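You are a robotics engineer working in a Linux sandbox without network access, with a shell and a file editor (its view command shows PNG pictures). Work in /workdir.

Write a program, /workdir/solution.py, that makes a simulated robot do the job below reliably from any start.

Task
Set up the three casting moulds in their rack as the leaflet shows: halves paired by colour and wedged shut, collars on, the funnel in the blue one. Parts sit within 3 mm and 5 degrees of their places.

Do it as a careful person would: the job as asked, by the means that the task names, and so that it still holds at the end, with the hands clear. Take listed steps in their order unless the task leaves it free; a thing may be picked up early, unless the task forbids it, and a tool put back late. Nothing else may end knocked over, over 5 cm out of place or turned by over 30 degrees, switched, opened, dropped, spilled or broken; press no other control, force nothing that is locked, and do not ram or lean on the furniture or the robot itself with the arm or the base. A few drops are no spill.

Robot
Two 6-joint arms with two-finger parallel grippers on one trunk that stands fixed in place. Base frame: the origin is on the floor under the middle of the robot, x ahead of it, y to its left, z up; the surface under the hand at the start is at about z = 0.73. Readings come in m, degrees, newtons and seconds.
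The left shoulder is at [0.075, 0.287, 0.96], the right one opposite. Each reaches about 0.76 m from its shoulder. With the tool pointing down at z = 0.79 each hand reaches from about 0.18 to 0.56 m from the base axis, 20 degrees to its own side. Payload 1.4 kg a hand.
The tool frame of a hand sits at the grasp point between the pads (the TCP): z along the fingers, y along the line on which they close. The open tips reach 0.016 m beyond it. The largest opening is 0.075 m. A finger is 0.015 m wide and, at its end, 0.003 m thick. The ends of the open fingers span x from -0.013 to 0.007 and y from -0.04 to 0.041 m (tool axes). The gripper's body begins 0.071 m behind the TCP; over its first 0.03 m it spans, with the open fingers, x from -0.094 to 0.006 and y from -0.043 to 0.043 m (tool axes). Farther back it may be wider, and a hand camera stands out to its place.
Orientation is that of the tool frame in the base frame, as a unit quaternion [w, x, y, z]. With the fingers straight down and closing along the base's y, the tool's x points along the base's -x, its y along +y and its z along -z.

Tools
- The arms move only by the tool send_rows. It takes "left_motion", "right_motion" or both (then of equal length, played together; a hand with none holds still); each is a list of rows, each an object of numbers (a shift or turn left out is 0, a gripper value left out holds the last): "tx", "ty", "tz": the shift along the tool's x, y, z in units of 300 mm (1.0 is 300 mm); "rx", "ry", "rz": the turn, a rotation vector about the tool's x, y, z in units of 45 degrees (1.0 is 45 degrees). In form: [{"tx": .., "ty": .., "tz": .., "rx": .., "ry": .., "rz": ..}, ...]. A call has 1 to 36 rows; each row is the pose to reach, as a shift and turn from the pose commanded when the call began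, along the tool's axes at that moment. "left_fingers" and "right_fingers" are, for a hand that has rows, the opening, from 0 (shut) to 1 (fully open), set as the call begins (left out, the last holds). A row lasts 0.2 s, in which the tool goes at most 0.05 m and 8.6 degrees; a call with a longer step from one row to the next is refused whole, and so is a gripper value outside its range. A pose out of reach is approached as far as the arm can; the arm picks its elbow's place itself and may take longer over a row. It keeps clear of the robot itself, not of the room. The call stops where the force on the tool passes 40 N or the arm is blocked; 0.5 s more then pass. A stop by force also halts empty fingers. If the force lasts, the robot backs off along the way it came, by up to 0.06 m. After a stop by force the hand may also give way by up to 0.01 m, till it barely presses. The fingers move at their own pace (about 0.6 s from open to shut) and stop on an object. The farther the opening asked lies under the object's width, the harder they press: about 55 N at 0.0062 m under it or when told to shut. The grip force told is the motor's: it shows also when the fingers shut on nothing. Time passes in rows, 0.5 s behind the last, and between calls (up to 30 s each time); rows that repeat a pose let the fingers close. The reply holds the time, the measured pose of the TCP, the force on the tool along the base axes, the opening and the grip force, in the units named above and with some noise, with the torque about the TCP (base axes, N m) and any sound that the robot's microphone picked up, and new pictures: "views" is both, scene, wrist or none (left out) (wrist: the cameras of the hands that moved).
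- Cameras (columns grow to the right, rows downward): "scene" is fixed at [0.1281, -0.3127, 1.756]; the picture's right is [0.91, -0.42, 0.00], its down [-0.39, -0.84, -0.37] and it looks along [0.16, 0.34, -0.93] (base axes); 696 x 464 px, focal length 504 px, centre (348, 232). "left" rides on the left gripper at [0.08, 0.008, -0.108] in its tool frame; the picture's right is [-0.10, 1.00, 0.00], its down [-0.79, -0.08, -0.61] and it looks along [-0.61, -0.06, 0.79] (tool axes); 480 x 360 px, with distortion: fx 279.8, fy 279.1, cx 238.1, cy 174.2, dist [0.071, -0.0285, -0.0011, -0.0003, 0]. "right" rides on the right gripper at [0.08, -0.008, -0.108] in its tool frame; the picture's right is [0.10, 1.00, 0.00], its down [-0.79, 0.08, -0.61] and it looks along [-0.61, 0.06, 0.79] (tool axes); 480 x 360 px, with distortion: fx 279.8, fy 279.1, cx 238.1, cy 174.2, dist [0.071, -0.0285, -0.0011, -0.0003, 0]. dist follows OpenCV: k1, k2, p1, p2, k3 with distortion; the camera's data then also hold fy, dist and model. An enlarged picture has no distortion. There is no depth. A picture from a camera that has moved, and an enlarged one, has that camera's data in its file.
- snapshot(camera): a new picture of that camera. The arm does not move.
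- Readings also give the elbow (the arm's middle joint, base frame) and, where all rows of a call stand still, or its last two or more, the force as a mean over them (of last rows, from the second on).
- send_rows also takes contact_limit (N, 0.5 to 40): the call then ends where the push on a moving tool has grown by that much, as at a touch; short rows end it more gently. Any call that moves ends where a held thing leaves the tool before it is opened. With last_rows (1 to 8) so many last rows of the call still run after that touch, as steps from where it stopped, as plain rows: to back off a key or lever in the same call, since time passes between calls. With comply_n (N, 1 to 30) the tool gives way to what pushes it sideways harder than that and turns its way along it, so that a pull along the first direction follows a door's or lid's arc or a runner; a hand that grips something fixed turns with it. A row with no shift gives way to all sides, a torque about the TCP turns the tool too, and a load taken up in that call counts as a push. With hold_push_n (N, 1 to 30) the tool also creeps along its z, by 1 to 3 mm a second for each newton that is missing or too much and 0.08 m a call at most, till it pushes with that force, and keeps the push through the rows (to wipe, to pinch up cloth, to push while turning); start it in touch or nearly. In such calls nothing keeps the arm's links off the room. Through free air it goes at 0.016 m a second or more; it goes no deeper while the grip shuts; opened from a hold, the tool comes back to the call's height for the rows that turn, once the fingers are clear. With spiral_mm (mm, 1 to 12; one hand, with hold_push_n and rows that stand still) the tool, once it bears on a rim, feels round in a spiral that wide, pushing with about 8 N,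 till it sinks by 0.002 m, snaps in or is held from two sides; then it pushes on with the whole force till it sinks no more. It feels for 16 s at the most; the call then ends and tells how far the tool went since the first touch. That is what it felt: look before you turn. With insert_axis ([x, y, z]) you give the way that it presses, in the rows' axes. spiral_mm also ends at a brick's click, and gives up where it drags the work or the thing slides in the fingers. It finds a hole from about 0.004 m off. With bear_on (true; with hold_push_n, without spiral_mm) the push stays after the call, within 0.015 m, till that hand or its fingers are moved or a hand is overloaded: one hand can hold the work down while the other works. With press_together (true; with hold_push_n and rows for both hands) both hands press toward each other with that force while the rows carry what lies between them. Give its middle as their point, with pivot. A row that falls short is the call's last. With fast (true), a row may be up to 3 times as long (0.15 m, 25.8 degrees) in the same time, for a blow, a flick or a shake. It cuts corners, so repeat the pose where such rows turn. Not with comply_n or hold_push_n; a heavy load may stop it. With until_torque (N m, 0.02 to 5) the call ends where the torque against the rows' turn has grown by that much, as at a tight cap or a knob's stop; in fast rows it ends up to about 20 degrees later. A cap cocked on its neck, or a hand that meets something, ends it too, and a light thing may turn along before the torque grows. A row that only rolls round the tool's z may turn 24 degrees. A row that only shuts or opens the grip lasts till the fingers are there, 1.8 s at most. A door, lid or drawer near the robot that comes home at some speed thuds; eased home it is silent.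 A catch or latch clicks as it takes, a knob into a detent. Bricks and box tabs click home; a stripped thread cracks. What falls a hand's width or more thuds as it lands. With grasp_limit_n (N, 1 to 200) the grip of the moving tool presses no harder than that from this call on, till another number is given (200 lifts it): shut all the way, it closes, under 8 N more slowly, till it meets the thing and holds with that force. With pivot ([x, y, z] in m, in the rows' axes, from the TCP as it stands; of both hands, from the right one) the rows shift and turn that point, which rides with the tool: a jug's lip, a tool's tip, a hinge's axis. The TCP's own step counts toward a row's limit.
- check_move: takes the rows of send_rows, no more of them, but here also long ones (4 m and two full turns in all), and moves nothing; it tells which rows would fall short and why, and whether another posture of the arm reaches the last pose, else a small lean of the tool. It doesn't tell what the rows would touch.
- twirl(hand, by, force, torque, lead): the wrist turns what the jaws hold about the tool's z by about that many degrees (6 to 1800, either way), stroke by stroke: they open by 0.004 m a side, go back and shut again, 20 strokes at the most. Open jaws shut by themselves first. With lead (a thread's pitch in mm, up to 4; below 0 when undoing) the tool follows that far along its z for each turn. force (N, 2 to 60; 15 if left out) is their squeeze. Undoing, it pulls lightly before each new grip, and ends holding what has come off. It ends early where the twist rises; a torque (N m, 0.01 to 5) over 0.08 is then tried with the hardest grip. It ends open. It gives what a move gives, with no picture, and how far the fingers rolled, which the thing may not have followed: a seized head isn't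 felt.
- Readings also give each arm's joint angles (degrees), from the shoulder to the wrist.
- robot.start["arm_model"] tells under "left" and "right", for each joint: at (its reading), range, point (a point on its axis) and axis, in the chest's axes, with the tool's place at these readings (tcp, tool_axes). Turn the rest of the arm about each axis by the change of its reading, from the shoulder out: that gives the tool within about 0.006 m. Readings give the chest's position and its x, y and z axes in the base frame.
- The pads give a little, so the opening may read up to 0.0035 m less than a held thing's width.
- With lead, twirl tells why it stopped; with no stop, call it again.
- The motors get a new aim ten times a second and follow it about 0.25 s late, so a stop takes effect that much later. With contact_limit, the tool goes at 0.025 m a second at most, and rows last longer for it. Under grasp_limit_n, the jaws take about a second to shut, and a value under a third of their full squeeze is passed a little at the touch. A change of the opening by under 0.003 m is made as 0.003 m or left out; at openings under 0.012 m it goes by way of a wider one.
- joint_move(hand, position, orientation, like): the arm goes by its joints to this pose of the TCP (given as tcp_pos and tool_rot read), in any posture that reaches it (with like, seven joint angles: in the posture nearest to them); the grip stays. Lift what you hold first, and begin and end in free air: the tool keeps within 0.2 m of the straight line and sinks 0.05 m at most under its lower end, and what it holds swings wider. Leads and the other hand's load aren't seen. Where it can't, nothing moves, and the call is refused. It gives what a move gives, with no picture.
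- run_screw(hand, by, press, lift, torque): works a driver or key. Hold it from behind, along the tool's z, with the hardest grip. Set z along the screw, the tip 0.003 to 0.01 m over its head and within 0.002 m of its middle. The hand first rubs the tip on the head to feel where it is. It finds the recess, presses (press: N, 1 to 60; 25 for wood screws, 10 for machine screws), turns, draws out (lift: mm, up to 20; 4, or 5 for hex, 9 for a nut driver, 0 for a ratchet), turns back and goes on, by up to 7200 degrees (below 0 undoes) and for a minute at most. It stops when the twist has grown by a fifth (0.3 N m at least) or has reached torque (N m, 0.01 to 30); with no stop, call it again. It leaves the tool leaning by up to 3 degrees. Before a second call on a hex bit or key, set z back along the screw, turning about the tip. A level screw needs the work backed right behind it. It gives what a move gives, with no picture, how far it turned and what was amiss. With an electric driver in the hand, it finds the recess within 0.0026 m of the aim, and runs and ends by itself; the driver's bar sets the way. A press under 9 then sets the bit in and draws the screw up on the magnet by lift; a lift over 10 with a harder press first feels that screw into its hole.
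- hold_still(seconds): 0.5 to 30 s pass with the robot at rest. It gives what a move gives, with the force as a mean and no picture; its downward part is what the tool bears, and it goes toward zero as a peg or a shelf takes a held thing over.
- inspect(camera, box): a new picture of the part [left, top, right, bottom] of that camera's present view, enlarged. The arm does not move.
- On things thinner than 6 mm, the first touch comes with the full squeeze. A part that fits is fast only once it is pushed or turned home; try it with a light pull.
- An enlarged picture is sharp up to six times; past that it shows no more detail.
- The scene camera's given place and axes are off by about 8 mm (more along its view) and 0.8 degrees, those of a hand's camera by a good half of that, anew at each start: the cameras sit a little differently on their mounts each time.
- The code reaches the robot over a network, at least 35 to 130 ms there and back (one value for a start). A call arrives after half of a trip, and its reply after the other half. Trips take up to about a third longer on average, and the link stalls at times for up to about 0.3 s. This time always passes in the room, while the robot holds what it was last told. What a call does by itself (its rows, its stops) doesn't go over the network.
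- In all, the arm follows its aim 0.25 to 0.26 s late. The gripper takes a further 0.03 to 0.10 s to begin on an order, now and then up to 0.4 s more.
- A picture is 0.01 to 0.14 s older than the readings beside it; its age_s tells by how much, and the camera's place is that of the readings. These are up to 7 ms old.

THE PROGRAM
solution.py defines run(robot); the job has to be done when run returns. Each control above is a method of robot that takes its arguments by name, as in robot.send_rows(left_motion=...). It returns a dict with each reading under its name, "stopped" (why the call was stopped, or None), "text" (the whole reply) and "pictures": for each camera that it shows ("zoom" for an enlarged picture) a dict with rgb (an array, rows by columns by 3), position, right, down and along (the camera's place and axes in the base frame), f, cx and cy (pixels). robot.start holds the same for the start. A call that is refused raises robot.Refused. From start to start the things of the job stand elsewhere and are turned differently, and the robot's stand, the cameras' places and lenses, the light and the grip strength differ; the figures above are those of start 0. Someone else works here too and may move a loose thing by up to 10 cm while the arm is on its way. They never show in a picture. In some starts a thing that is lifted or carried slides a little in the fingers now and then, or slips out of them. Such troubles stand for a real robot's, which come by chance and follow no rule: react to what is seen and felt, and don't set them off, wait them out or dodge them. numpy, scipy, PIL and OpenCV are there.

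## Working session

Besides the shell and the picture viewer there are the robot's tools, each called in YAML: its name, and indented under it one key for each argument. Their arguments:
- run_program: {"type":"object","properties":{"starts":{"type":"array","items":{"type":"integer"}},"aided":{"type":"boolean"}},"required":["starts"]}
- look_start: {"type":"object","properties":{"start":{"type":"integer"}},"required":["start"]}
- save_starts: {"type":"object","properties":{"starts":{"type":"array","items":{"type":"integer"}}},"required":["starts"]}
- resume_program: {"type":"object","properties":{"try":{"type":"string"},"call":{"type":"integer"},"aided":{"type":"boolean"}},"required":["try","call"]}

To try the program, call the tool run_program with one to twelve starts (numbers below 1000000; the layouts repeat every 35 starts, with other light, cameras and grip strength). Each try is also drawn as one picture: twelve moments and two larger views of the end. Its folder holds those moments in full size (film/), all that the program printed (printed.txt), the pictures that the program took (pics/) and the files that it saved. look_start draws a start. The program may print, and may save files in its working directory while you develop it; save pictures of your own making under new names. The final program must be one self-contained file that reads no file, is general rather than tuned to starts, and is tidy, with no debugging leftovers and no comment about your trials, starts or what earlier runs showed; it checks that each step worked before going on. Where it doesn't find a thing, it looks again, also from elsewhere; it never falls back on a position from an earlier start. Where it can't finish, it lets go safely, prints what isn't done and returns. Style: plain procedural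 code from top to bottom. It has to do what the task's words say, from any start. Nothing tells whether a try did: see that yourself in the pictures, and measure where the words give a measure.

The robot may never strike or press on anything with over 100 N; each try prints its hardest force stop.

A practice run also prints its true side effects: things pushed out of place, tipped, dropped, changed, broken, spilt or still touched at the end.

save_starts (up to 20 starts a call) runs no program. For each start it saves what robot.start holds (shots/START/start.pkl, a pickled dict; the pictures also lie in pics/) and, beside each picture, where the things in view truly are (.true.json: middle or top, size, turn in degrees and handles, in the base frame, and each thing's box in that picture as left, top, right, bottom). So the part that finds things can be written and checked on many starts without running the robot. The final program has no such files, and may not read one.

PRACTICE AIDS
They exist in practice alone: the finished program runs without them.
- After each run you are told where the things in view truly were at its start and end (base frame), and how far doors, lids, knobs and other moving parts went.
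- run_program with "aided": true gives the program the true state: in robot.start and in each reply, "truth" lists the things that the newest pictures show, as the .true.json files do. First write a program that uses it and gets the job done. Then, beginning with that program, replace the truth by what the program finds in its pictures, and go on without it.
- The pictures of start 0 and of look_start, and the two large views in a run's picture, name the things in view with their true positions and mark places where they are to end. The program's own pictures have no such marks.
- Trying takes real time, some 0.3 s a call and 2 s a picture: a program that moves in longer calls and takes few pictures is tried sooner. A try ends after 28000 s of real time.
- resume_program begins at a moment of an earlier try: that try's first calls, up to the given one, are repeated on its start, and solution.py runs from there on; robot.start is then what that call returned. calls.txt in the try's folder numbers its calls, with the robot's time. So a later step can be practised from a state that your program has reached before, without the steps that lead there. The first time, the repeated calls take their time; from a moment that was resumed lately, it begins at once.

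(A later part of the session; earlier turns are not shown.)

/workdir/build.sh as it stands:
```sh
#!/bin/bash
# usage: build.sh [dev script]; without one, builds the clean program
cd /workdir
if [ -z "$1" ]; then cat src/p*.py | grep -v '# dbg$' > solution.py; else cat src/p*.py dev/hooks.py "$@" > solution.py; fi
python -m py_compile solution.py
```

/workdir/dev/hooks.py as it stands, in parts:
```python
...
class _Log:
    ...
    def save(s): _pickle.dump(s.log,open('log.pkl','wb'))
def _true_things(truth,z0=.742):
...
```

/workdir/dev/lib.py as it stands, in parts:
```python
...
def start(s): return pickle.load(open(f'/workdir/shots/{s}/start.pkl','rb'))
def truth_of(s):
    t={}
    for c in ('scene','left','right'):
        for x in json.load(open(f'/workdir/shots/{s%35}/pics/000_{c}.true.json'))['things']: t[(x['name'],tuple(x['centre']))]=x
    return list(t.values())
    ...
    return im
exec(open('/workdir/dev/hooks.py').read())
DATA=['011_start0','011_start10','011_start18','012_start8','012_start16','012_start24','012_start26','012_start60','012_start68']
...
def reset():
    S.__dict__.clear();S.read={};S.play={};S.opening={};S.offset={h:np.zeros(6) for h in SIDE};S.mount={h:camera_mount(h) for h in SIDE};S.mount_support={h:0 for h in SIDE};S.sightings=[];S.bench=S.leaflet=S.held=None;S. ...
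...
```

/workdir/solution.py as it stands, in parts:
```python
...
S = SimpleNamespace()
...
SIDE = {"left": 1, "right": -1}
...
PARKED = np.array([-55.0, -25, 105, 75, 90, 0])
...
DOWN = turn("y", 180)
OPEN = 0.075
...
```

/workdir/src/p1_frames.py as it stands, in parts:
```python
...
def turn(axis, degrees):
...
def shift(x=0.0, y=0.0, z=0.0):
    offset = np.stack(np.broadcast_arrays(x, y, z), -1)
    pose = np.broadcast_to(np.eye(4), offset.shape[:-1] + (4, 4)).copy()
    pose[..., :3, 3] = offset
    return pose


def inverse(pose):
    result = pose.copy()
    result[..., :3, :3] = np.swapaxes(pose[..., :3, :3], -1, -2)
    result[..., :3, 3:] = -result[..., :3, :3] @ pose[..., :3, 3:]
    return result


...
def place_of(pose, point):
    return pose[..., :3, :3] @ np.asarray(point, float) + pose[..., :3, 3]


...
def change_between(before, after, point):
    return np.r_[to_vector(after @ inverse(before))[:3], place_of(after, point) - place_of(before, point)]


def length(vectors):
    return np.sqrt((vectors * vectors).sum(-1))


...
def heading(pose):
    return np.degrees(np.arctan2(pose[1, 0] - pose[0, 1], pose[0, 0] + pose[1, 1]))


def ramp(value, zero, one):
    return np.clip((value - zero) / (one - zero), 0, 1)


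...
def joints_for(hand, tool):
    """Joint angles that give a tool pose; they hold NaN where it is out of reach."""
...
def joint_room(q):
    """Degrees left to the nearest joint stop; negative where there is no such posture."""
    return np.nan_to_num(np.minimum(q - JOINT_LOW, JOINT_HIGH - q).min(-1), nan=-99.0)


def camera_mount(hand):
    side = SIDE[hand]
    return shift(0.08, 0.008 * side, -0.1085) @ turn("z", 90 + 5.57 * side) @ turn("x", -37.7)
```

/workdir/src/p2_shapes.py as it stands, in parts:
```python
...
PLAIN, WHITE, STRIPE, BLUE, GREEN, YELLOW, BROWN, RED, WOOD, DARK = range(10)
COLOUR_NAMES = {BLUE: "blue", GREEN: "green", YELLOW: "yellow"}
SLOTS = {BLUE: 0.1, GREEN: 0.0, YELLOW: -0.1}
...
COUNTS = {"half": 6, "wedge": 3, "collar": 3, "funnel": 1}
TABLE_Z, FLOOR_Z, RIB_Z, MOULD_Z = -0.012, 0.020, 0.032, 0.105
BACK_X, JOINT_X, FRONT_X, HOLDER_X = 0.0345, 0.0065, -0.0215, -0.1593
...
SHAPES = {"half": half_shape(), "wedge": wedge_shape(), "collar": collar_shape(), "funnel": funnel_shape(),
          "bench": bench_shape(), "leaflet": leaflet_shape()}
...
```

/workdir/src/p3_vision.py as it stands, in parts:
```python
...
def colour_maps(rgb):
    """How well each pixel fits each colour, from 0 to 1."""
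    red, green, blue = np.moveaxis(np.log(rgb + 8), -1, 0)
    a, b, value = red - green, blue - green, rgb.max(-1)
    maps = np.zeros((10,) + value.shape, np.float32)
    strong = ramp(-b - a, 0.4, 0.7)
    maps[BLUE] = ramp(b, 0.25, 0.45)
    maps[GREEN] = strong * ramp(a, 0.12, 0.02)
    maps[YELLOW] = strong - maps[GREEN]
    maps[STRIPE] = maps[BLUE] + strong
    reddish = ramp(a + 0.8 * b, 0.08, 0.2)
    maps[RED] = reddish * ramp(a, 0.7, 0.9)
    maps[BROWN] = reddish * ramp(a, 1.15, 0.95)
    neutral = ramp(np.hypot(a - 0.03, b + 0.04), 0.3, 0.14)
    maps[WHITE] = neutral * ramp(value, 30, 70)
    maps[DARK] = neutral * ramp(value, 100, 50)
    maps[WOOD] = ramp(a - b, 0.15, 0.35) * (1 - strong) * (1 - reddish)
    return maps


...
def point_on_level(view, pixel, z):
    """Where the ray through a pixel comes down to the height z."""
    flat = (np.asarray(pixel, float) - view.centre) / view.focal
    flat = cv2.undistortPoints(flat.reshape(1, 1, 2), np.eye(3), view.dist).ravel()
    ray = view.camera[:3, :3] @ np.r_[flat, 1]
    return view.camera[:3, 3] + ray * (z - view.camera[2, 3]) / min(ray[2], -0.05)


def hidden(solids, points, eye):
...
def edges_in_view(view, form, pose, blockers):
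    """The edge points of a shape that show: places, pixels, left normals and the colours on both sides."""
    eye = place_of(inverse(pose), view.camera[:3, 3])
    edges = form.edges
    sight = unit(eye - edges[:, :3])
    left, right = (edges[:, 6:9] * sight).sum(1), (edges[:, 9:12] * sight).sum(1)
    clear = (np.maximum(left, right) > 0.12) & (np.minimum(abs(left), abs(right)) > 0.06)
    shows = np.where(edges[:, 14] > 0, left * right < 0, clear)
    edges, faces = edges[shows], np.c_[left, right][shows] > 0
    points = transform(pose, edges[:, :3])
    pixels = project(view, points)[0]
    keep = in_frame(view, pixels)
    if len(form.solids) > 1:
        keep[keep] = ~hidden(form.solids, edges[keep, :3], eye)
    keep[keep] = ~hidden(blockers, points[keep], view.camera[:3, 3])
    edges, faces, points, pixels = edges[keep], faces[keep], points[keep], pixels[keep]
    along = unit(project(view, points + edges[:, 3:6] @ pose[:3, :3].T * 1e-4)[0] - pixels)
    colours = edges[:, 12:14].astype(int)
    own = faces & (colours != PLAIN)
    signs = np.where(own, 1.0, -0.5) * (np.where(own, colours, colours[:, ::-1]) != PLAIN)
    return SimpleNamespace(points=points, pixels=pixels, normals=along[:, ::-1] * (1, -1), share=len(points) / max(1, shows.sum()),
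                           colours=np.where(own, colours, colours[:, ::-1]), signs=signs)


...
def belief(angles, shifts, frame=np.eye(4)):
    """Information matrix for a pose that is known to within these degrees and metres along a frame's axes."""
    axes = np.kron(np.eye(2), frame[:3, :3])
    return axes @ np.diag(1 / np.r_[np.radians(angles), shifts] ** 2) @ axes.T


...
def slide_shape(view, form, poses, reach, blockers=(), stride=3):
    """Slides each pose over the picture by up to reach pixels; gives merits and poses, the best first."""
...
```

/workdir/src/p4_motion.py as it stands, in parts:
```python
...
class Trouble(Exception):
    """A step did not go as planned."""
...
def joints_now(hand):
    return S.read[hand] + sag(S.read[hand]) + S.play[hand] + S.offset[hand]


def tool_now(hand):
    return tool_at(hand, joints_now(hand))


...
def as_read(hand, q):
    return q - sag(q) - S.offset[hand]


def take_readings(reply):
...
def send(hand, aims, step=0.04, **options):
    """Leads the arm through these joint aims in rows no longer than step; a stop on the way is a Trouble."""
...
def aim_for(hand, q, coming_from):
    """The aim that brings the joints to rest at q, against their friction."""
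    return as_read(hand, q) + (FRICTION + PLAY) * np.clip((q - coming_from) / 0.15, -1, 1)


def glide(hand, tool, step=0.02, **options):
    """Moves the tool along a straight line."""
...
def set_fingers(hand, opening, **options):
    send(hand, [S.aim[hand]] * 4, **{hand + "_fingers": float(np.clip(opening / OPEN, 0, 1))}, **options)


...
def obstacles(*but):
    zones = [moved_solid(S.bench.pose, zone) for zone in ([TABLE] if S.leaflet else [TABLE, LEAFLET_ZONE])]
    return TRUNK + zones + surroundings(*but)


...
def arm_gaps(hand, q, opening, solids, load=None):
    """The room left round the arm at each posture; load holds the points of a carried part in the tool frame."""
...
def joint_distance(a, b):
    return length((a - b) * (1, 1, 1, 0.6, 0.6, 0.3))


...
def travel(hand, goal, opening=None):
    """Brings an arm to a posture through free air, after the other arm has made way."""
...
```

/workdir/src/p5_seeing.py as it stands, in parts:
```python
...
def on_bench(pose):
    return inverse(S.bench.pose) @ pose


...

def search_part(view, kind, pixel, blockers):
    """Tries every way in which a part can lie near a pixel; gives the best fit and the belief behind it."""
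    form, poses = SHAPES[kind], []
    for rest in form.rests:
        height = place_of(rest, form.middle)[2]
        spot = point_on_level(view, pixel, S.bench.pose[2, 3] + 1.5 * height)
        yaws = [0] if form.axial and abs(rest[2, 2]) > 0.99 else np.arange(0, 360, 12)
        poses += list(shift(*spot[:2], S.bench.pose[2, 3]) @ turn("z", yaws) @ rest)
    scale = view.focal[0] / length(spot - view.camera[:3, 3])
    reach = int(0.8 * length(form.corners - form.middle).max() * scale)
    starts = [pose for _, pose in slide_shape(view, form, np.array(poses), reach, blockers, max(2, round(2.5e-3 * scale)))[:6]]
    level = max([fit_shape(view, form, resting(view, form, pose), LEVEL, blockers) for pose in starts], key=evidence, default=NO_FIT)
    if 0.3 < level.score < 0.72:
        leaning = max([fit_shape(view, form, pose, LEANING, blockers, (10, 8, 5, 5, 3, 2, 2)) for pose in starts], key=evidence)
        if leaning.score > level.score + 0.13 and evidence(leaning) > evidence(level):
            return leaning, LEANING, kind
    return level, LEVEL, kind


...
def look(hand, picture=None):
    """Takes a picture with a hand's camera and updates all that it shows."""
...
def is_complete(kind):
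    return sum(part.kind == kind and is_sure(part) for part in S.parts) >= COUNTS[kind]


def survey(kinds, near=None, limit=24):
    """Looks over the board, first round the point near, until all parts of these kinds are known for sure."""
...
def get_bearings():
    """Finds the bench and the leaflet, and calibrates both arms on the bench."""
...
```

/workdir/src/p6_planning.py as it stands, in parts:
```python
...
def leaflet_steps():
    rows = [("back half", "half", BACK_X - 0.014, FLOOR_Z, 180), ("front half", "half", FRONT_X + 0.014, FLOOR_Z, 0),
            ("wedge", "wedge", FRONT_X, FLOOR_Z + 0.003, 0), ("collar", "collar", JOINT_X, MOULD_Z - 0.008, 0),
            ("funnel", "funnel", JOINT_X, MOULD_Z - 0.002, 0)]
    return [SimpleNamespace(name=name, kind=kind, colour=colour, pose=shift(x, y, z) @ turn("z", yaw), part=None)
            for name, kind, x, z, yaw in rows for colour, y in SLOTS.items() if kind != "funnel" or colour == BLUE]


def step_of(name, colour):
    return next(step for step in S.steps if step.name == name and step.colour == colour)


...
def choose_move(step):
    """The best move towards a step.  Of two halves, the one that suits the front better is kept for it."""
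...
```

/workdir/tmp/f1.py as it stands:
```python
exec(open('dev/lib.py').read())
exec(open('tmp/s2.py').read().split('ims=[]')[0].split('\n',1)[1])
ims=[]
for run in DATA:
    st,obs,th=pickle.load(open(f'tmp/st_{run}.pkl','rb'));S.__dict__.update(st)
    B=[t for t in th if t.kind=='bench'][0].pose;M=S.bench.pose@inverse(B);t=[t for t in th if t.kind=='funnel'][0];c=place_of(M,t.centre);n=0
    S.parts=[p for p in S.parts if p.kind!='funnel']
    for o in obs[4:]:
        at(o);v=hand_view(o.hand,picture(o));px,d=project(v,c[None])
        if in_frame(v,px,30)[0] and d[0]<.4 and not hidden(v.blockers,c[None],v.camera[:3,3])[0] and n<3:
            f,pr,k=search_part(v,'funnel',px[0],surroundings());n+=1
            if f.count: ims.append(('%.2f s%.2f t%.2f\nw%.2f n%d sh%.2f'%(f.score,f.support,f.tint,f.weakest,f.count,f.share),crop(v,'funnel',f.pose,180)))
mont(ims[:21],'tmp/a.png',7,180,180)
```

View /workdir/tmp/a.png

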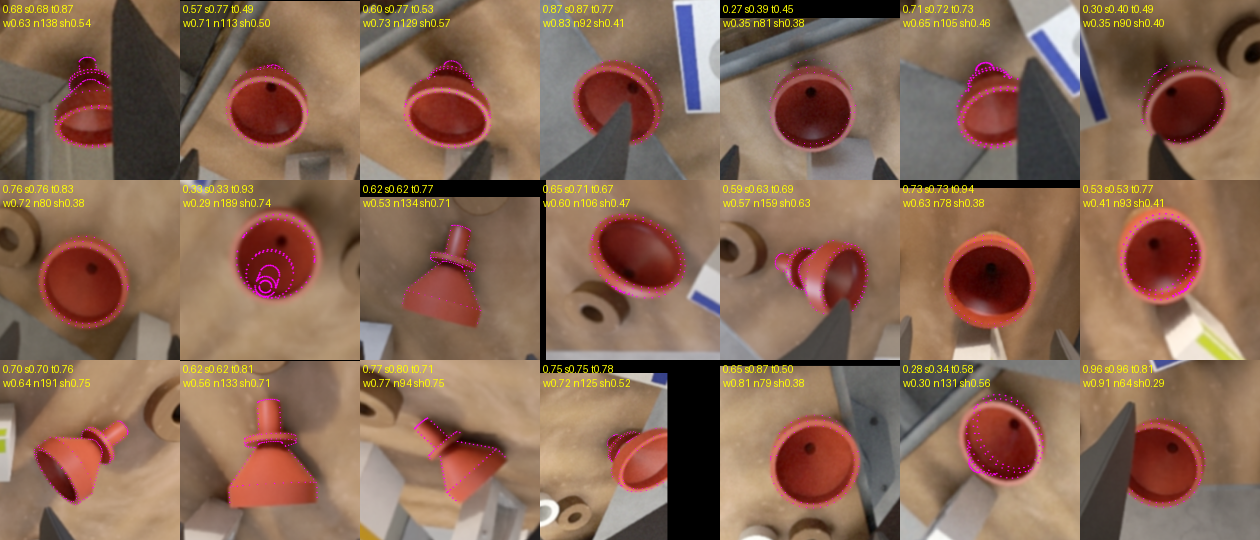

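```bash
cd /workdir && python - <<'EOF'
s=open('src/p3_vision.py').read()
s=s.replace('''    maps[RED] = reddish * ramp(a, 0.7, 0.9)''','''    maps[RED] = reddish * np.maximum(ramp(a, 0.7, 0.9), ramp(a + 1.6 * b, 0.1, 0.25))''')
s=s.replace('''    edges, faces = edges[shows], np.c_[left, right][shows] > 0
''','''    if len(form.solids) > 1:
        shows[shows] = ~hidden(form.solids, edges[shows, :3], eye)
    edges, faces = edges[shows], np.c_[left, right][shows] > 0
''').replace('''    if len(form.solids) > 1:
        keep[keep] = ~hidden(form.solids, edges[keep, :3], eye)
''','')
open('src/p3_vision.py','w').write(s)
s=open('src/p5_seeing.py').read()
a=s.index('def search_part');b=s.index('    level = max([fit_shape')
s=s[:a]+'''def search_part(view, kind, pixel, blockers):
    """Tries every way in which a part can lie near a pixel; gives the best fit and the belief behind it."""
    form, found = SHAPES[kind], []
    for rest in form.rests:
        spot = point_on_level(view, pixel, S.bench.pose[2, 3] + 1.6 * place_of(rest, form.middle)[2])
        scale = view.focal[0] / length(spot - view.camera[:3, 3])
        reach = int(0.8 * length(form.corners - form.middle).max() * scale)
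        poses = shift(*spot[:2], S.bench.pose[2, 3]) @ turn("z", np.arange(0, 360, 12)) @ rest
        if form.axial and abs(rest[2, 2]) > 0.99:
            poses = shift(z=np.array([-0.012, 0, 0.012])) @ poses[0]
        found += slide_shape(view, form, poses, reach, blockers, max(2, round(2e-3 * scale)))[:3]
    starts = [pose for _, pose in sorted(found, key=lambda item: -item[0])[:7]]
'''+s[b:]
open('src/p5_seeing.py','w').write(s)
EOF
sed -i 's/^mont.*/print([x[0].replace("\\n"," ") for x in ims])/' tmp/f1.py; python tmp/f1.py
cat > src/p7_handling.py <<'EOF'


# ---------------------------------------------------------------- picking and placing

def is_seen(part, view):
    return part.seen_in == view.number and any(part is other for other in S.parts)


def same_turn(part, pose, like):
    """A round part may be taken as turned any way about its axis: the way nearest to like."""
    if not SHAPES[part.kind].axial:
        return pose
    return pose @ turn("z", heading(inverse(pose) @ like))


def posture_for(hand, tool):
    q = joints_for(hand, tool)
    if joint_room(as_read(hand, q)) < 0.5:
        raise Trouble(f"the {hand} arm does not reach there")
    return q


def settle_at(hand, tool, back):
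    """Brings the tool to a pose close by.  The joints stick, so it first draws back and then takes a run at it."""
    goal, now = posture_for(hand, tool), joints_now(hand)
    away = posture_for(hand, back @ tool) - goal
    away = np.where(abs(away) > 0.8, away, np.where(abs(away) > 0.25, np.sign(away), np.sign(now - goal)) * 0.8)
    away[abs(now - goal) + abs(posture_for(hand, back @ tool) - goal) < 0.08] = 0
    send(hand, [aim_for(hand, goal + away, now)] * 2 + [aim_for(hand, goal, goal + away)] * 2, 0.008)
    _note("settle", hand, tool)  # dbg


def pick(move):
    """Closes in on a part, looking again on the way, and lifts it.  False if it is no longer where it was."""
    part, hand = move.part, move.hand
    planned = S.bench.pose @ move.start
    travel(hand, posture_for(hand, planned @ move.grasp @ shift(z=-STANDOFF)), move.width + PLAY_ROOM)
    for back in (0.035, 0.0):
        view = look(hand)
        if not any(part is other for other in S.parts) or part.misses:
            return False
        pose = same_turn(part, part.fit.pose if is_seen(part, view) else part.pose, planned)
        change = change_between(planned, pose, SHAPES[part.kind].middle)
        tool = pose @ move.grasp
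        gap = arm_gaps(hand, posture_for(hand, tool), move.width + PLAY_ROOM, obstacles(part))
        _pick(move, back, is_seen(part, view), change, gap)  # dbg
        if length(change[3:]) > 0.015 or length(change[:3]) > 0.2 or gap < -0.003:
            return False
        glide(hand, tool @ shift(z=-back), 0.012)
    set_fingers(hand, 0, grasp_limit_n=SQUEEZE[part.kind])
    send(hand, [S.aim[hand]] * 3)
    _gripped(move)  # dbg
    if abs(S.opening[hand] + 0.001 - move.width) > 0.005:
        raise Trouble(f"the fingers did not close on the {part.kind} as planned")
    part.hand, part.width, part.grip, S.held = hand, S.opening[hand], inverse(move.grasp), part
    release_step(part)
    glide(hand, shift(z=0.1) @ tool_now(hand))
    check_hold(hand)
    return True


def release_step(part):
    if part.step:
        part.step.part, part.step = None, None


def check_hold(hand):
    """Looks at the held part; it is a Trouble if it has slipped out."""
    if S.opening[hand] < S.held.width - 0.006:
        raise Trouble(f"the {S.held.kind} slipped from the fingers")
    return look(hand)


def seat_in_view(view, step, end):
    """Where the held part has to go, as it appears in a view: parts follow the ones that they sit on."""
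    bench = S.bench.pose if view.bench is None else view.bench
    seat = bench @ end

    def appears(name):
        part = step_of(name, step.colour).part
        return part.fit.pose if is_seen(part, view) and part.fit.weakest > 0.3 else bench @ on_bench(part.pose)

    if step is None or step.name == "back half":
        return seat
    if step.name == "front half":
        side = (inverse(bench) @ appears("back half"))[1, 3] - end[1, 3]
        return bench @ shift(0, np.clip(0.5 * side, -0.0006, 0.0006)) @ end
    if step.name == "wedge":
        face = place_of(inverse(bench) @ appears("front half"), (-0.014, 0, 0.07))[0]
        return bench @ shift(min(face - FRONT_X, 0)) @ end
    hole = place_of(appears("collar"), (0, 0, 0.026)) if step.name == "funnel" else \
        np.mean([place_of(appears(name), (0.014, 0, 0.085)) for name in ("back half", "front half")], 0)
    return shift(*(hole - seat[:3, 3])[:2]) @ seat


def way_in(step, part):
    """How a part goes into its seat: height at which it is lined up, play in x and y there, offset in x on the way."""
    if step is None:
        return (0.03, 0.0015, 0.003, 0.0) if part.kind == "wedge" and part.goes_upright else (0.008, 0.004, 0.004, 0.0)
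    return {"back half": (0.018, 0.0015, 0.0006, -0.003), "front half": (0.018, 0.0012, 0.0006, -0.0055),
            "wedge": (0.006, 0.0015, 0.001, -0.0015), "collar": (0.013, 0.0006, 0.0006, 0.0), "funnel": (0.026, 0.001, 0.001, 0.0)}[step.name]


def error_to(part, pose):
    """How far the held part is from a pose: its turn in degrees, and the shift of its origin along the bench's axes."""
    change = change_between(part.pose, same_turn(part, pose, part.pose), (0, 0, 0))
    return np.degrees(length(change[:3])), change[3:] @ S.bench.pose[:3, :3]


def tool_for(part, pose, like):
    return same_turn(part, pose, like) @ inverse(part.grip)


def along_bench(x, z):
    return shift(*S.bench.pose[:3, 0] * x + (0, 0, z))


def lower_into_seat(move, step):
    """Lines the held part up over its seat and lowers it; where it catches, lifts it and tries again."""
    part, hand, like = move.part, move.hand, S.bench.pose @ move.end
    part.goes_upright = move.end[2, 2] > 0.99
    height, play_x, play_y, offset = way_in(step, part)
    top = max(0.07, MOULD_Z + 0.015 - move.end[2, 3])
    wide = offset * (1.7 if part.kind == "half" else 1)
    travel(hand, posture_for(hand, tool_for(part, along_bench(wide, top) @ like, like)))
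    seat = seat_in_view(check_hold(hand), step, move.end)
    if top > height + 0.04:
        glide(hand, tool_for(part, along_bench(wide, top - 0.01) @ seat, like), 0.012)
        glide(hand, tool_for(part, along_bench(wide, height + 0.02) @ seat, like), 0.012)
    for attempt in range(5):
        for turn_number in range(5):
            settle_at(hand, tool_for(part, along_bench(offset, height) @ seat, like), shift(z=0.006))
            seat = seat_in_view(check_hold(hand), step, move.end)
            angle, (x, y, z) = error_to(part, along_bench(offset, height) @ seat)
            _lined(step, angle, x, y, z)  # dbg
            if abs(x) < play_x * (1 + 0.25 * turn_number) and abs(y) < play_y * (1 + 0.25 * turn_number) and angle < 2.5:
                break
        glide(hand, shift(*-seat[:3, 2] * 0, ) @ shift(z=-height + z - 0.0015) @ tool_now(hand), 0.005)
        seat = seat_in_view(check_hold(hand), step, move.end)
        angle, (x, y, z) = error_to(part, seat)
        _lowered(step, angle, x, y, z)  # dbg
        if z > -0.004:
            return seat
        glide(hand, shift(z=0.008) @ tool_now(hand), 0.008)
    raise Trouble(f"the {part.kind} does not go into its seat")


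def let_go(hand):
    """Opens the fingers a little and draws the hand back along them."""
    part, S.held = S.held, None
    set_fingers(hand, S.opening[hand] + PLAY_ROOM - 0.002, grasp_limit_n=200)
    if part:
        part.spread = np.linalg.inv(belief([3] * 3, [0.003] * 3))
    glide(hand, tool_now(hand) @ shift(z=-0.04), 0.008)
    glide(hand, tool_now(hand) @ shift(z=0.04 - STANDOFF))


def place(move, step):
    part, hand = move.part, move.hand
    seat = lower_into_seat(move, step)
    if step and part.kind == "half":
        glide(hand, along_bench(error_to(part, seat)[1][0] + 0.001, 0) @ tool_now(hand), 0.003)
        _pushed(hand, step, move)  # dbg
    let_go(hand)
    part.pose = same_turn(part, S.bench.pose @ (step.pose if step and part.kind == "wedge" else move.end), part.pose)
    if step:
        step.part, part.step = part, step
        part.spread = np.linalg.inv(belief([3] * 3, [0.003, 0.003, 0.006 if part.kind == "wedge" else 0.003]))
    look(hand)


def press_wedge(step):
    """Pushes a wedge home with the closed fingertips."""
    wedge = step.part
    leans = turn("z", np.arange(0, 360, 15))[:, None] @ turn("y", np.arange(-30, 31, 10)) @ DOWN @ shift(-0.004, 0, -0.0153)
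    leans = leans.reshape(-1, 4, 4)
    tools, options = shift(*place_of(wedge.pose, (-0.0105, 0, 0.07))) @ leans, []
    for hand in SIDE:
        q = joints_for(hand, shift(z=np.array([-0.008, 0.03, 0.08]))[:, None, None] @ tools[None])[:, 0]
        room = joint_room(as_read(hand, q)).min(0)
        gaps = arm_gaps(hand, np.nan_to_num(q), 0.0, obstacles(wedge)).min(0)
        costs = ramp(room, 14, 2) + 3 * ramp(gaps, 0.006, 0) - 4 * tools[:, 2, 2] ** 2 + 0.002 * joint_distance(q[2], joints_now(hand))
        options += [(costs[i], hand, leans[i]) for i in np.flatnonzero((room > 2) & (gaps > 0.001))]
    if not options:
        raise Trouble("no way to press the wedge")
    _, hand, lean = min(options, key=lambda option: option[0])
    travel(hand, posture_for(hand, shift(*place_of(wedge.pose, (-0.0105, 0, 0.15))) @ lean), OPEN)
    view = look(hand)
    spot = place_of(wedge.fit.pose if is_seen(wedge, view) else wedge.pose, (-0.0105, 0, 0.07))
    set_fingers(hand, 0)
    glide(hand, shift(*spot + (0, 0, 0.02)) @ lean)
    settle_at(hand, shift(*spot + (0, 0, 0.012)) @ lean, shift(z=0.006))
    for depth in (0.0, 0.008, 0.016, 0.022):
        glide(hand, shift(*spot - (0, 0, depth)) @ lean, 0.004)
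        _pressed(hand, spot, depth)  # dbg
    glide(hand, shift(*spot + (0, 0, 0.02)) @ lean, 0.008)
    glide(hand, shift(*spot + (0, 0, 0.08)) @ lean)
    set_fingers(hand, OPEN)
    look(hand)


# ---------------------------------------------------------------- the job

def start_state(robot):
    S.__dict__.update(robot=robot, random=np.random.RandomState(0), table=0.73, read={}, play={}, opening={},
                      offset={hand: np.zeros(6) for hand in SIDE}, mount={hand: camera_mount(hand) for hand in SIDE},
                      mount_support=dict.fromkeys(SIDE, 0.0), aim_known=dict.fromkeys(SIDE, False), finger_mask={}, last_view={},
                      views=0, sightings=[], bench=None, leaflet=None, held=None, parts=[], failures={}, steps=leaflet_steps())
    take_readings(robot.start)
    S.aim = dict(S.read)


def do_step(step):
    for _ in range(8):
        survey([step.kind])
        move = choose_move(step)
        _move(step, move)  # dbg
        if not pick(move):
            continue
        place(move, step if move.final else None)
        if move.final:
            if step.kind == "wedge":
                press_wedge(step)
            _done(step)  # dbg
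            return


def run(robot):
    start_state(robot)
    get_bearings()
    survey(COUNTS)
    _surveyed()  # dbg
    for step in S.steps:
        do_step(step)
    for hand in SIDE:
        travel(hand, PARKED)
EOF
python - <<'EOF'
s=open('/workdir/dev/hooks.py').read()
s=s[:s.index('_TR=[]')]+'''
def _p(*a): print('[%d v%d]'%(len(S.robot.log)-1,S.views),*a) if hasattr(S,'robot') else None
def _f(v,k=1e3): return '('+' '.join('%.1f'%(x*k) for x in v)+')'
_RES=[]
def _note(kind,hand,tool):
    e=change_between(tool,tool_now(hand),(0,0,0));_RES.append((kind,e,joints_now(hand)-joints_for(hand,tool)))
def _tracked(view,part,fit,seen): pass
def _held(view,fit): S.heldfit=fit
def _pick(move,back,seen,change,gap): _p('  pick',back,'seen %.2f'%move.part.fit.score if seen else 'UNSEEN',_f(change[3:]),'%.1fdeg'%np.degrees(length(change[:3])),'gap %.1f'%(gap*1e3))
def _gripped(move): _p('  grip %.1f of %.1f, %.0fN'%(S.opening[move.hand]*1e3,move.width*1e3,S.reply[move.hand+'_grasp_force']),'res',_f(_RES[-1][1][3:]))
def _lined(step,angle,x,y,z): _p('  lined %.1fdeg'%angle,_f((x,y,z)),'res',_f(_RES[-1][1][3:]),'held %.2f n%d'%(S.heldfit.score,S.heldfit.count),'bench' if S.last_view[S.held.hand].bench is not None else 'NOBENCH')
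def _lowered(step,angle,x,y,z): _p('  lowered %.1fdeg'%angle,_f((x,y,z)),'res',_f(_RES[-1][1][3:]),'F',S.reply[S.held.hand+'_ft_force'],'held %.2f'%S.heldfit.score)
def _pushed(hand,step,move): _p('  pushed res',_f(_RES[-1][1][3:]),'F',S.reply[hand+'_ft_force'])
def _pressed(hand,spot,depth): _p('  pressed',depth,'res',_f(_RES[-1][1][3:]),'F',S.reply[hand+'_ft_force'])
def _move(step,m): _p(step.name,COLOUR_NAMES[step.colour],m.hand,'final' if m.final else 'VIA '+_f(m.end[:3,3]),'cost %.1f'%m.cost,'from',_f(m.start[:3,3]),'w%.0f'%(m.width*1e3),'tilt %.0f>%.0f'%tuple(np.degrees(np.arccos(np.clip(-(p@m.grasp)[2,2],-1,1))) for p in (m.start,m.end)))
def _done(step):
    p=step.part;e=change_between(step.pose,same_turn(p,on_bench(p.pose),step.pose),SHAPES[p.kind].middle);_p('  DONE',_f(e[3:]),_f(e[:3],57.3),'score %.2f'%p.fit.score,'seen' if p.seen_in==S.views else 'UNSEEN')
def _surveyed(): _p('surveyed',len(S.parts),'parts',[k for k in COUNTS if not is_complete(k)],'leaflet',S.leaflet and S.leaflet.sure,'mount',S.mount_support)
'''
open('/workdir/dev/hooks.py','w').write(s)
open('/workdir/dev/main.py','w').write('''
_run=run
def run(robot):
    import traceback
    R=_Log(robot)
    try: _run(R)
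    except Exception: print(traceback.format_exc()[-700:])
    finally:
        R.save();_pickle.dump(_RES,open('res.pkl','wb'));print('cpu %.0f'%_time.process_time())
''')
EOF
cat > tmp/p1.py <<'EOF'
exec(open('dev/lib.py').read())
for s in map(int,sys.argv[1:]):
    reset();th=_true_things(truth_of(s));B=[t for t in th if t.kind=='bench']
    S.bench=B[0];L=[t for t in th if t.kind=='leaflet'];S.leaflet=L[0] if L else None
    for t in th:
        if t.kind in COUNTS and t.tilt<5:
            t.step=None;t.eyes=[0,0];t.merits=np.zeros(1);t.checks=0;t.votes={c:100.*(c==t.colour) for c in SLOTS};S.parts.append(t)
    t0=time.time();msg=''
    for step in S.steps:
        for k in range(4):
            try: m=choose_move(step)
            except Trouble as e: msg+=' '+('none' if 'found' in str(e) else 'FAIL');break
            msg+=' %s%s%.1f'%(m.hand[0].upper() if m.final else m.hand[0],'' if m.final else '>',m.cost)
            m.part.pose=S.bench.pose@m.end
            if m.final:
                if step.kind=='wedge': msg+='(%.0f)'%((m.end[2,3]-step.pose[2,3])*1e3)
                m.part.pose=S.bench.pose@step.pose;m.part.step=step;step.part=m.part;break
    print(s,len(S.parts),msg,'t%.0f'%(time.time()-t0))
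EOF
export OMP_NUM_THREADS=1; ./build.sh dev/main.py; python -c "
exec(open('dev/lib.py').read());print({k:len(g.tools) for k,g in GRASPS.items()})"; python tmp/p1.py 0 1 2 3
```

```text
['0.70 s0.70 t0.90 w0.64 n138 sh0.75', '0.78 s0.78 t0.95 w0.70 n113 sh1.00', '0.78 s0.78 t0.89 w0.74 n129 sh0.98', '0.88 s0.88 t0.92 w0.84 n91 sh0.88', '0.95 s0.95 t0.99 w0.92 n83 sh1.00', '0.72 s0.72 t0.91 w0.66 n105 sh0.78', '0.66 s0.66 t0.91 w0.60 n97 sh0.93', '0.76 s0.76 t0.92 w0.73 n81 sh1.00', '0.55 s0.55 t0.78 w0.49 n79 sh1.00', '0.62 s0.62 t0.95 w0.54 n134 sh1.00', '0.71 s0.71 t0.96 w0.59 n106 sh1.00', '0.64 s0.64 t0.92 w0.57 n159 sh0.91', '0.72 s0.72 t0.96 w0.62 n78 sh1.00', '0.77 s0.77 t0.93 w0.74 n81 sh1.00', '0.70 s0.70 t0.87 w0.64 n191 sh1.00', '0.62 s0.62 t0.89 w0.56 n133 sh1.00', '0.81 s0.81 t0.94 w0.77 n88 sh1.00', '0.77 s0.77 t0.92 w0.72 n127 sh0.81', '0.88 s0.88 t0.95 w0.84 n79 sh1.00', '0.75 s0.75 t0.88 w0.70 n107 sh1.00', '0.96 s0.96 t0.94 w0.91 n64 sh0.74', '0.73 s0.73 t0.93 w0.61 n109 sh0.71', '0.86 s0.86 t0.93 w0.83 n64 sh0.54', '0.60 s0.60 t0.89 w0.54 n95 sh0.74', '0.77 s0.77 t0.88 w0.73 n149 sh0.97', '0.80 s0.80 t0.95 w0.73 n87 sh1.00']
{'half': 286, 'wedge': 287, 'collar': 30, 'funnel': 30}
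0 13  L0.4 R0.2 R0.1 L0.6 L0.4 L0.5 L2.0(28) L2.6(28) R2.3(28) L1.3 L1.3 R1.3 R0.6 t1
1 12  l>9.6 L0.8 L0.8 l>7.0 L0.8 r>3.9 L0.9 R1.1 R0.2 L2.4(25) R1.8(4) R1.6(4) L2.3 R1.7 l>5.6 R1.3 none t7
2 13  L0.0 L0.1 L0.4 R0.9 R0.5 R0.3 L2.0(28) L2.6(28) R2.3(28) L1.3 L1.3 R1.3 R0.9 t1
3 13  L0.4 L3.1 R0.4 L0.2 L0.2 L0.4 L1.9(28) L1.9(28) l>6.8 L2.2(28) L1.3 L1.3 L1.5 L0.2 t2
```

run_program:
  starts: [0]
  aided: true

```text
start 0: the program ran to its end; ended at 520 s after 336 calls; force stops 0; side effects: sm wedge is still touched; picture: runs/013_start0/film.png
truly, at the start (base frame, m): blue-striped mould half middle [0.438, 0.233, 0.784], turned 79.0 degrees; blue-striped mould half middle [0.276, -0.083, 0.784], turned -89.0 degrees; wooden wedge middle [0.206, 0.105, 0.777], turned -90.0 degrees; pouring collar middle [0.25, 0.244, 0.755], turned -77.0 degrees; green-striped mould half middle [0.392, 0.352, 0.784], turned -159.0 degrees; green-striped mould half middle [0.403, -0.271, 0.784], turned -42.0 degrees; wooden wedge middle [0.206, 0.03, 0.777], turned -90.0 degrees; pouring collar middle [0.258, 0.167, 0.755], turned 140.0 degrees; yellow-striped mould half middle [0.277, 0.398, 0.784], turned 41.0 degrees; yellow-striped mould half middle [0.324, -0.21, 0.784], turned -27.0 degrees; wooden wedge middle [0.206, -0.045, 0.777], turned -90.0 degrees; pouring collar middle [0.25, -0.256, 0.755], turned -115.0 degrees; slip funnel middle [0.352, -0.36, 0.772], turned 59.0 degrees; casting rack middle [0.369, 0.03, 0.777], turned -90.0 degrees; casting mould board middle [0.325, 0.03, 0.748], turned -90.0 degrees; casting mould leaflet middle [0.643, 0.004, 0.863], turned -81.0 degrees
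truly, at the end (base frame, m): blue-striped mould half middle [0.363, 0.13, 0.804], turned 90.0 degrees; blue-striped mould half middle [0.388, 0.13, 0.804], turned -90.0 degrees; wooden wedge middle [0.329, 0.025, 0.844], turned -90.0 degrees; pouring collar middle [0.25, 0.244, 0.755], turned -77.0 degrees; green-striped mould half middle [0.356, 0.031, 0.804], turned 90.0 degrees; green-striped mould half middle [0.381, 0.03, 0.804], turned -90.0 degrees; wooden wedge middle [0.338, 0.13, 0.801], turned -90.0 degrees; pouring collar middle [0.258, 0.167, 0.755], turned 140.0 degrees; yellow-striped mould half middle [0.357, -0.069, 0.804], turned 89.0 degrees; yellow-striped mould half middle [0.382, -0.071, 0.804], turned -91.0 degrees; wooden wedge middle [0.206, -0.045, 0.777], turned -90.0 degrees; pouring collar middle [0.25, -0.256, 0.755], turned -115.0 degrees; slip funnel middle [0.352, -0.36, 0.772], turned 59.0 degrees; casting rack middle [0.369, 0.03, 0.777], turned -90.0 degrees; casting mould board middle [0.325, 0.03, 0.748], turned -90.0 degrees; casting mould leaflet middle [0.643, 0.004, 0.863], turned -81.0 degrees
2 bench
[288 v105]   lined 0.5deg (2.4 -0.1 -6.7) res (-1.4 0.7 6.7) held 0.68 n49 bench
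[290 v106]   lined 3.3deg (-0.3 4.2 -6.4) res (-0.4 -1.2 6.4) held 0.59 n70 bench
[292 v107]   lined 1.6deg (0.7 -3.4 -6.4) res (0.4 2.4 6.8) held 0.59 n61 bench
[294 v108]   lined 0.6deg (0.4 -4.7 -6.4) res (-0.7 3.2 6.1) held 0.52 n61 bench
[296 v109]   lowered 0.2deg (2.0 -4.4 -12.2) res (-0.4 0.7 13.2) F [-3.0, 2.5, 7.1] held 0.53
[299 v110]   lined 0.4deg (0.7 -2.0 -6.0) res (0.2 2.0 7.2) held 0.58 n61 bench
[301 v111]   lined 0.1deg (0.1 -4.1 -6.3) res (-1.6 2.3 5.4) held 0.58 n60 bench
[303 v112]   lined 0.4deg (0.3 -4.2 -6.3) res (0.1 3.7 6.5) held 0.61 n61 bench
[305 v113]   lined 0.4deg (0.2 -4.0 -6.2) res (-0.0 3.8 6.4) held 0.58 n60 bench
[307 v114]   lined 0.4deg (-0.4 -4.0 -6.0) res (0.0 3.7 6.1) held 0.61 n61 bench
[309 v115]   lowered 0.5deg (0.9 -3.7 -12.0) res (0.2 0.2 13.1) F [2.2, -2.1, 9.3] held 0.58
[312 v116]   lined 2.6deg (3.1 -6.8 -7.6) res (0.3 4.4 6.5) held 0.57 n71 bench
[314 v117]   lined 1.2deg (0.7 -3.6 -6.5) res (-0.7 4.7 7.2) held 0.73 n50 bench
[316 v118]   lined 0.7deg (2.4 0.4 -6.4) res (-2.3 0.4 7.0) held 0.53 n61 bench
[318 v119]   lined 1.0deg (2.6 4.7 -6.4) res (-1.8 -2.0 6.4) held 0.68 n60 bench
[320 v120]   lined 0.9deg (3.7 3.9 -6.1) res (-3.9 -3.8 6.4) held 0.73 n61 bench
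[322 v121]   lowered 1.2deg (5.4 3.9 -12.1) res (-0.8 -0.3 13.4) F [0.2, -0.7, 8.4] held 0.70
[325 v122]   lined 1.3deg (0.8 5.6 -6.5) res (-0.6 -3.1 6.1) held 0.68 n60 bench
[327 v123]   lined 1.3deg (4.4 4.9 -6.1) res (-3.2 -4.6 6.7) held 0.73 n60 bench
[329 v124]   lined 1.3deg (3.3 5.5 -6.1) res (-3.1 -3.9 6.3) held 0.74 n60 bench
[331 v125]   lined 0.9deg (3.8 4.1 -6.1) res (-2.1 -3.4 6.1) held 0.72 n60 bench
[333 v126]   lined 1.4deg (-0.6 6.1 -6.2) res (-1.0 -4.0 5.9) held 0.68 n60 bench
[335 v127]   lowered 1.6deg (0.7 6.1 -12.3) res (0.1 -0.8 13.7) F [1.9, -1.7, 8.0] held 0.62
Traceback (most recent call last):
  File "solution.py", line 1670, in run
    try: _run(R)
         ~~~~^^^
  File "solution.py", line 1613, in run
    do_step(step)
    ~~~~~~~^^^^^^
  File "solution.py", line 1599, in do_step
    place(move, step if move.final else None)
    ~~~~~^^^^^^^^^^^^^^^^^^^^^^^^^^^^^^^^^^^^
  File "solution.py", line 1539, in place
    seat = lower_into_seat(move, step)
  File "solution.py", line 1524, in lower_into_seat
    raise Trouble(f"the {part.kind} does not go into its seat")
<run_path>.Trouble: the wedge does not go into its seat

cpu 79
```

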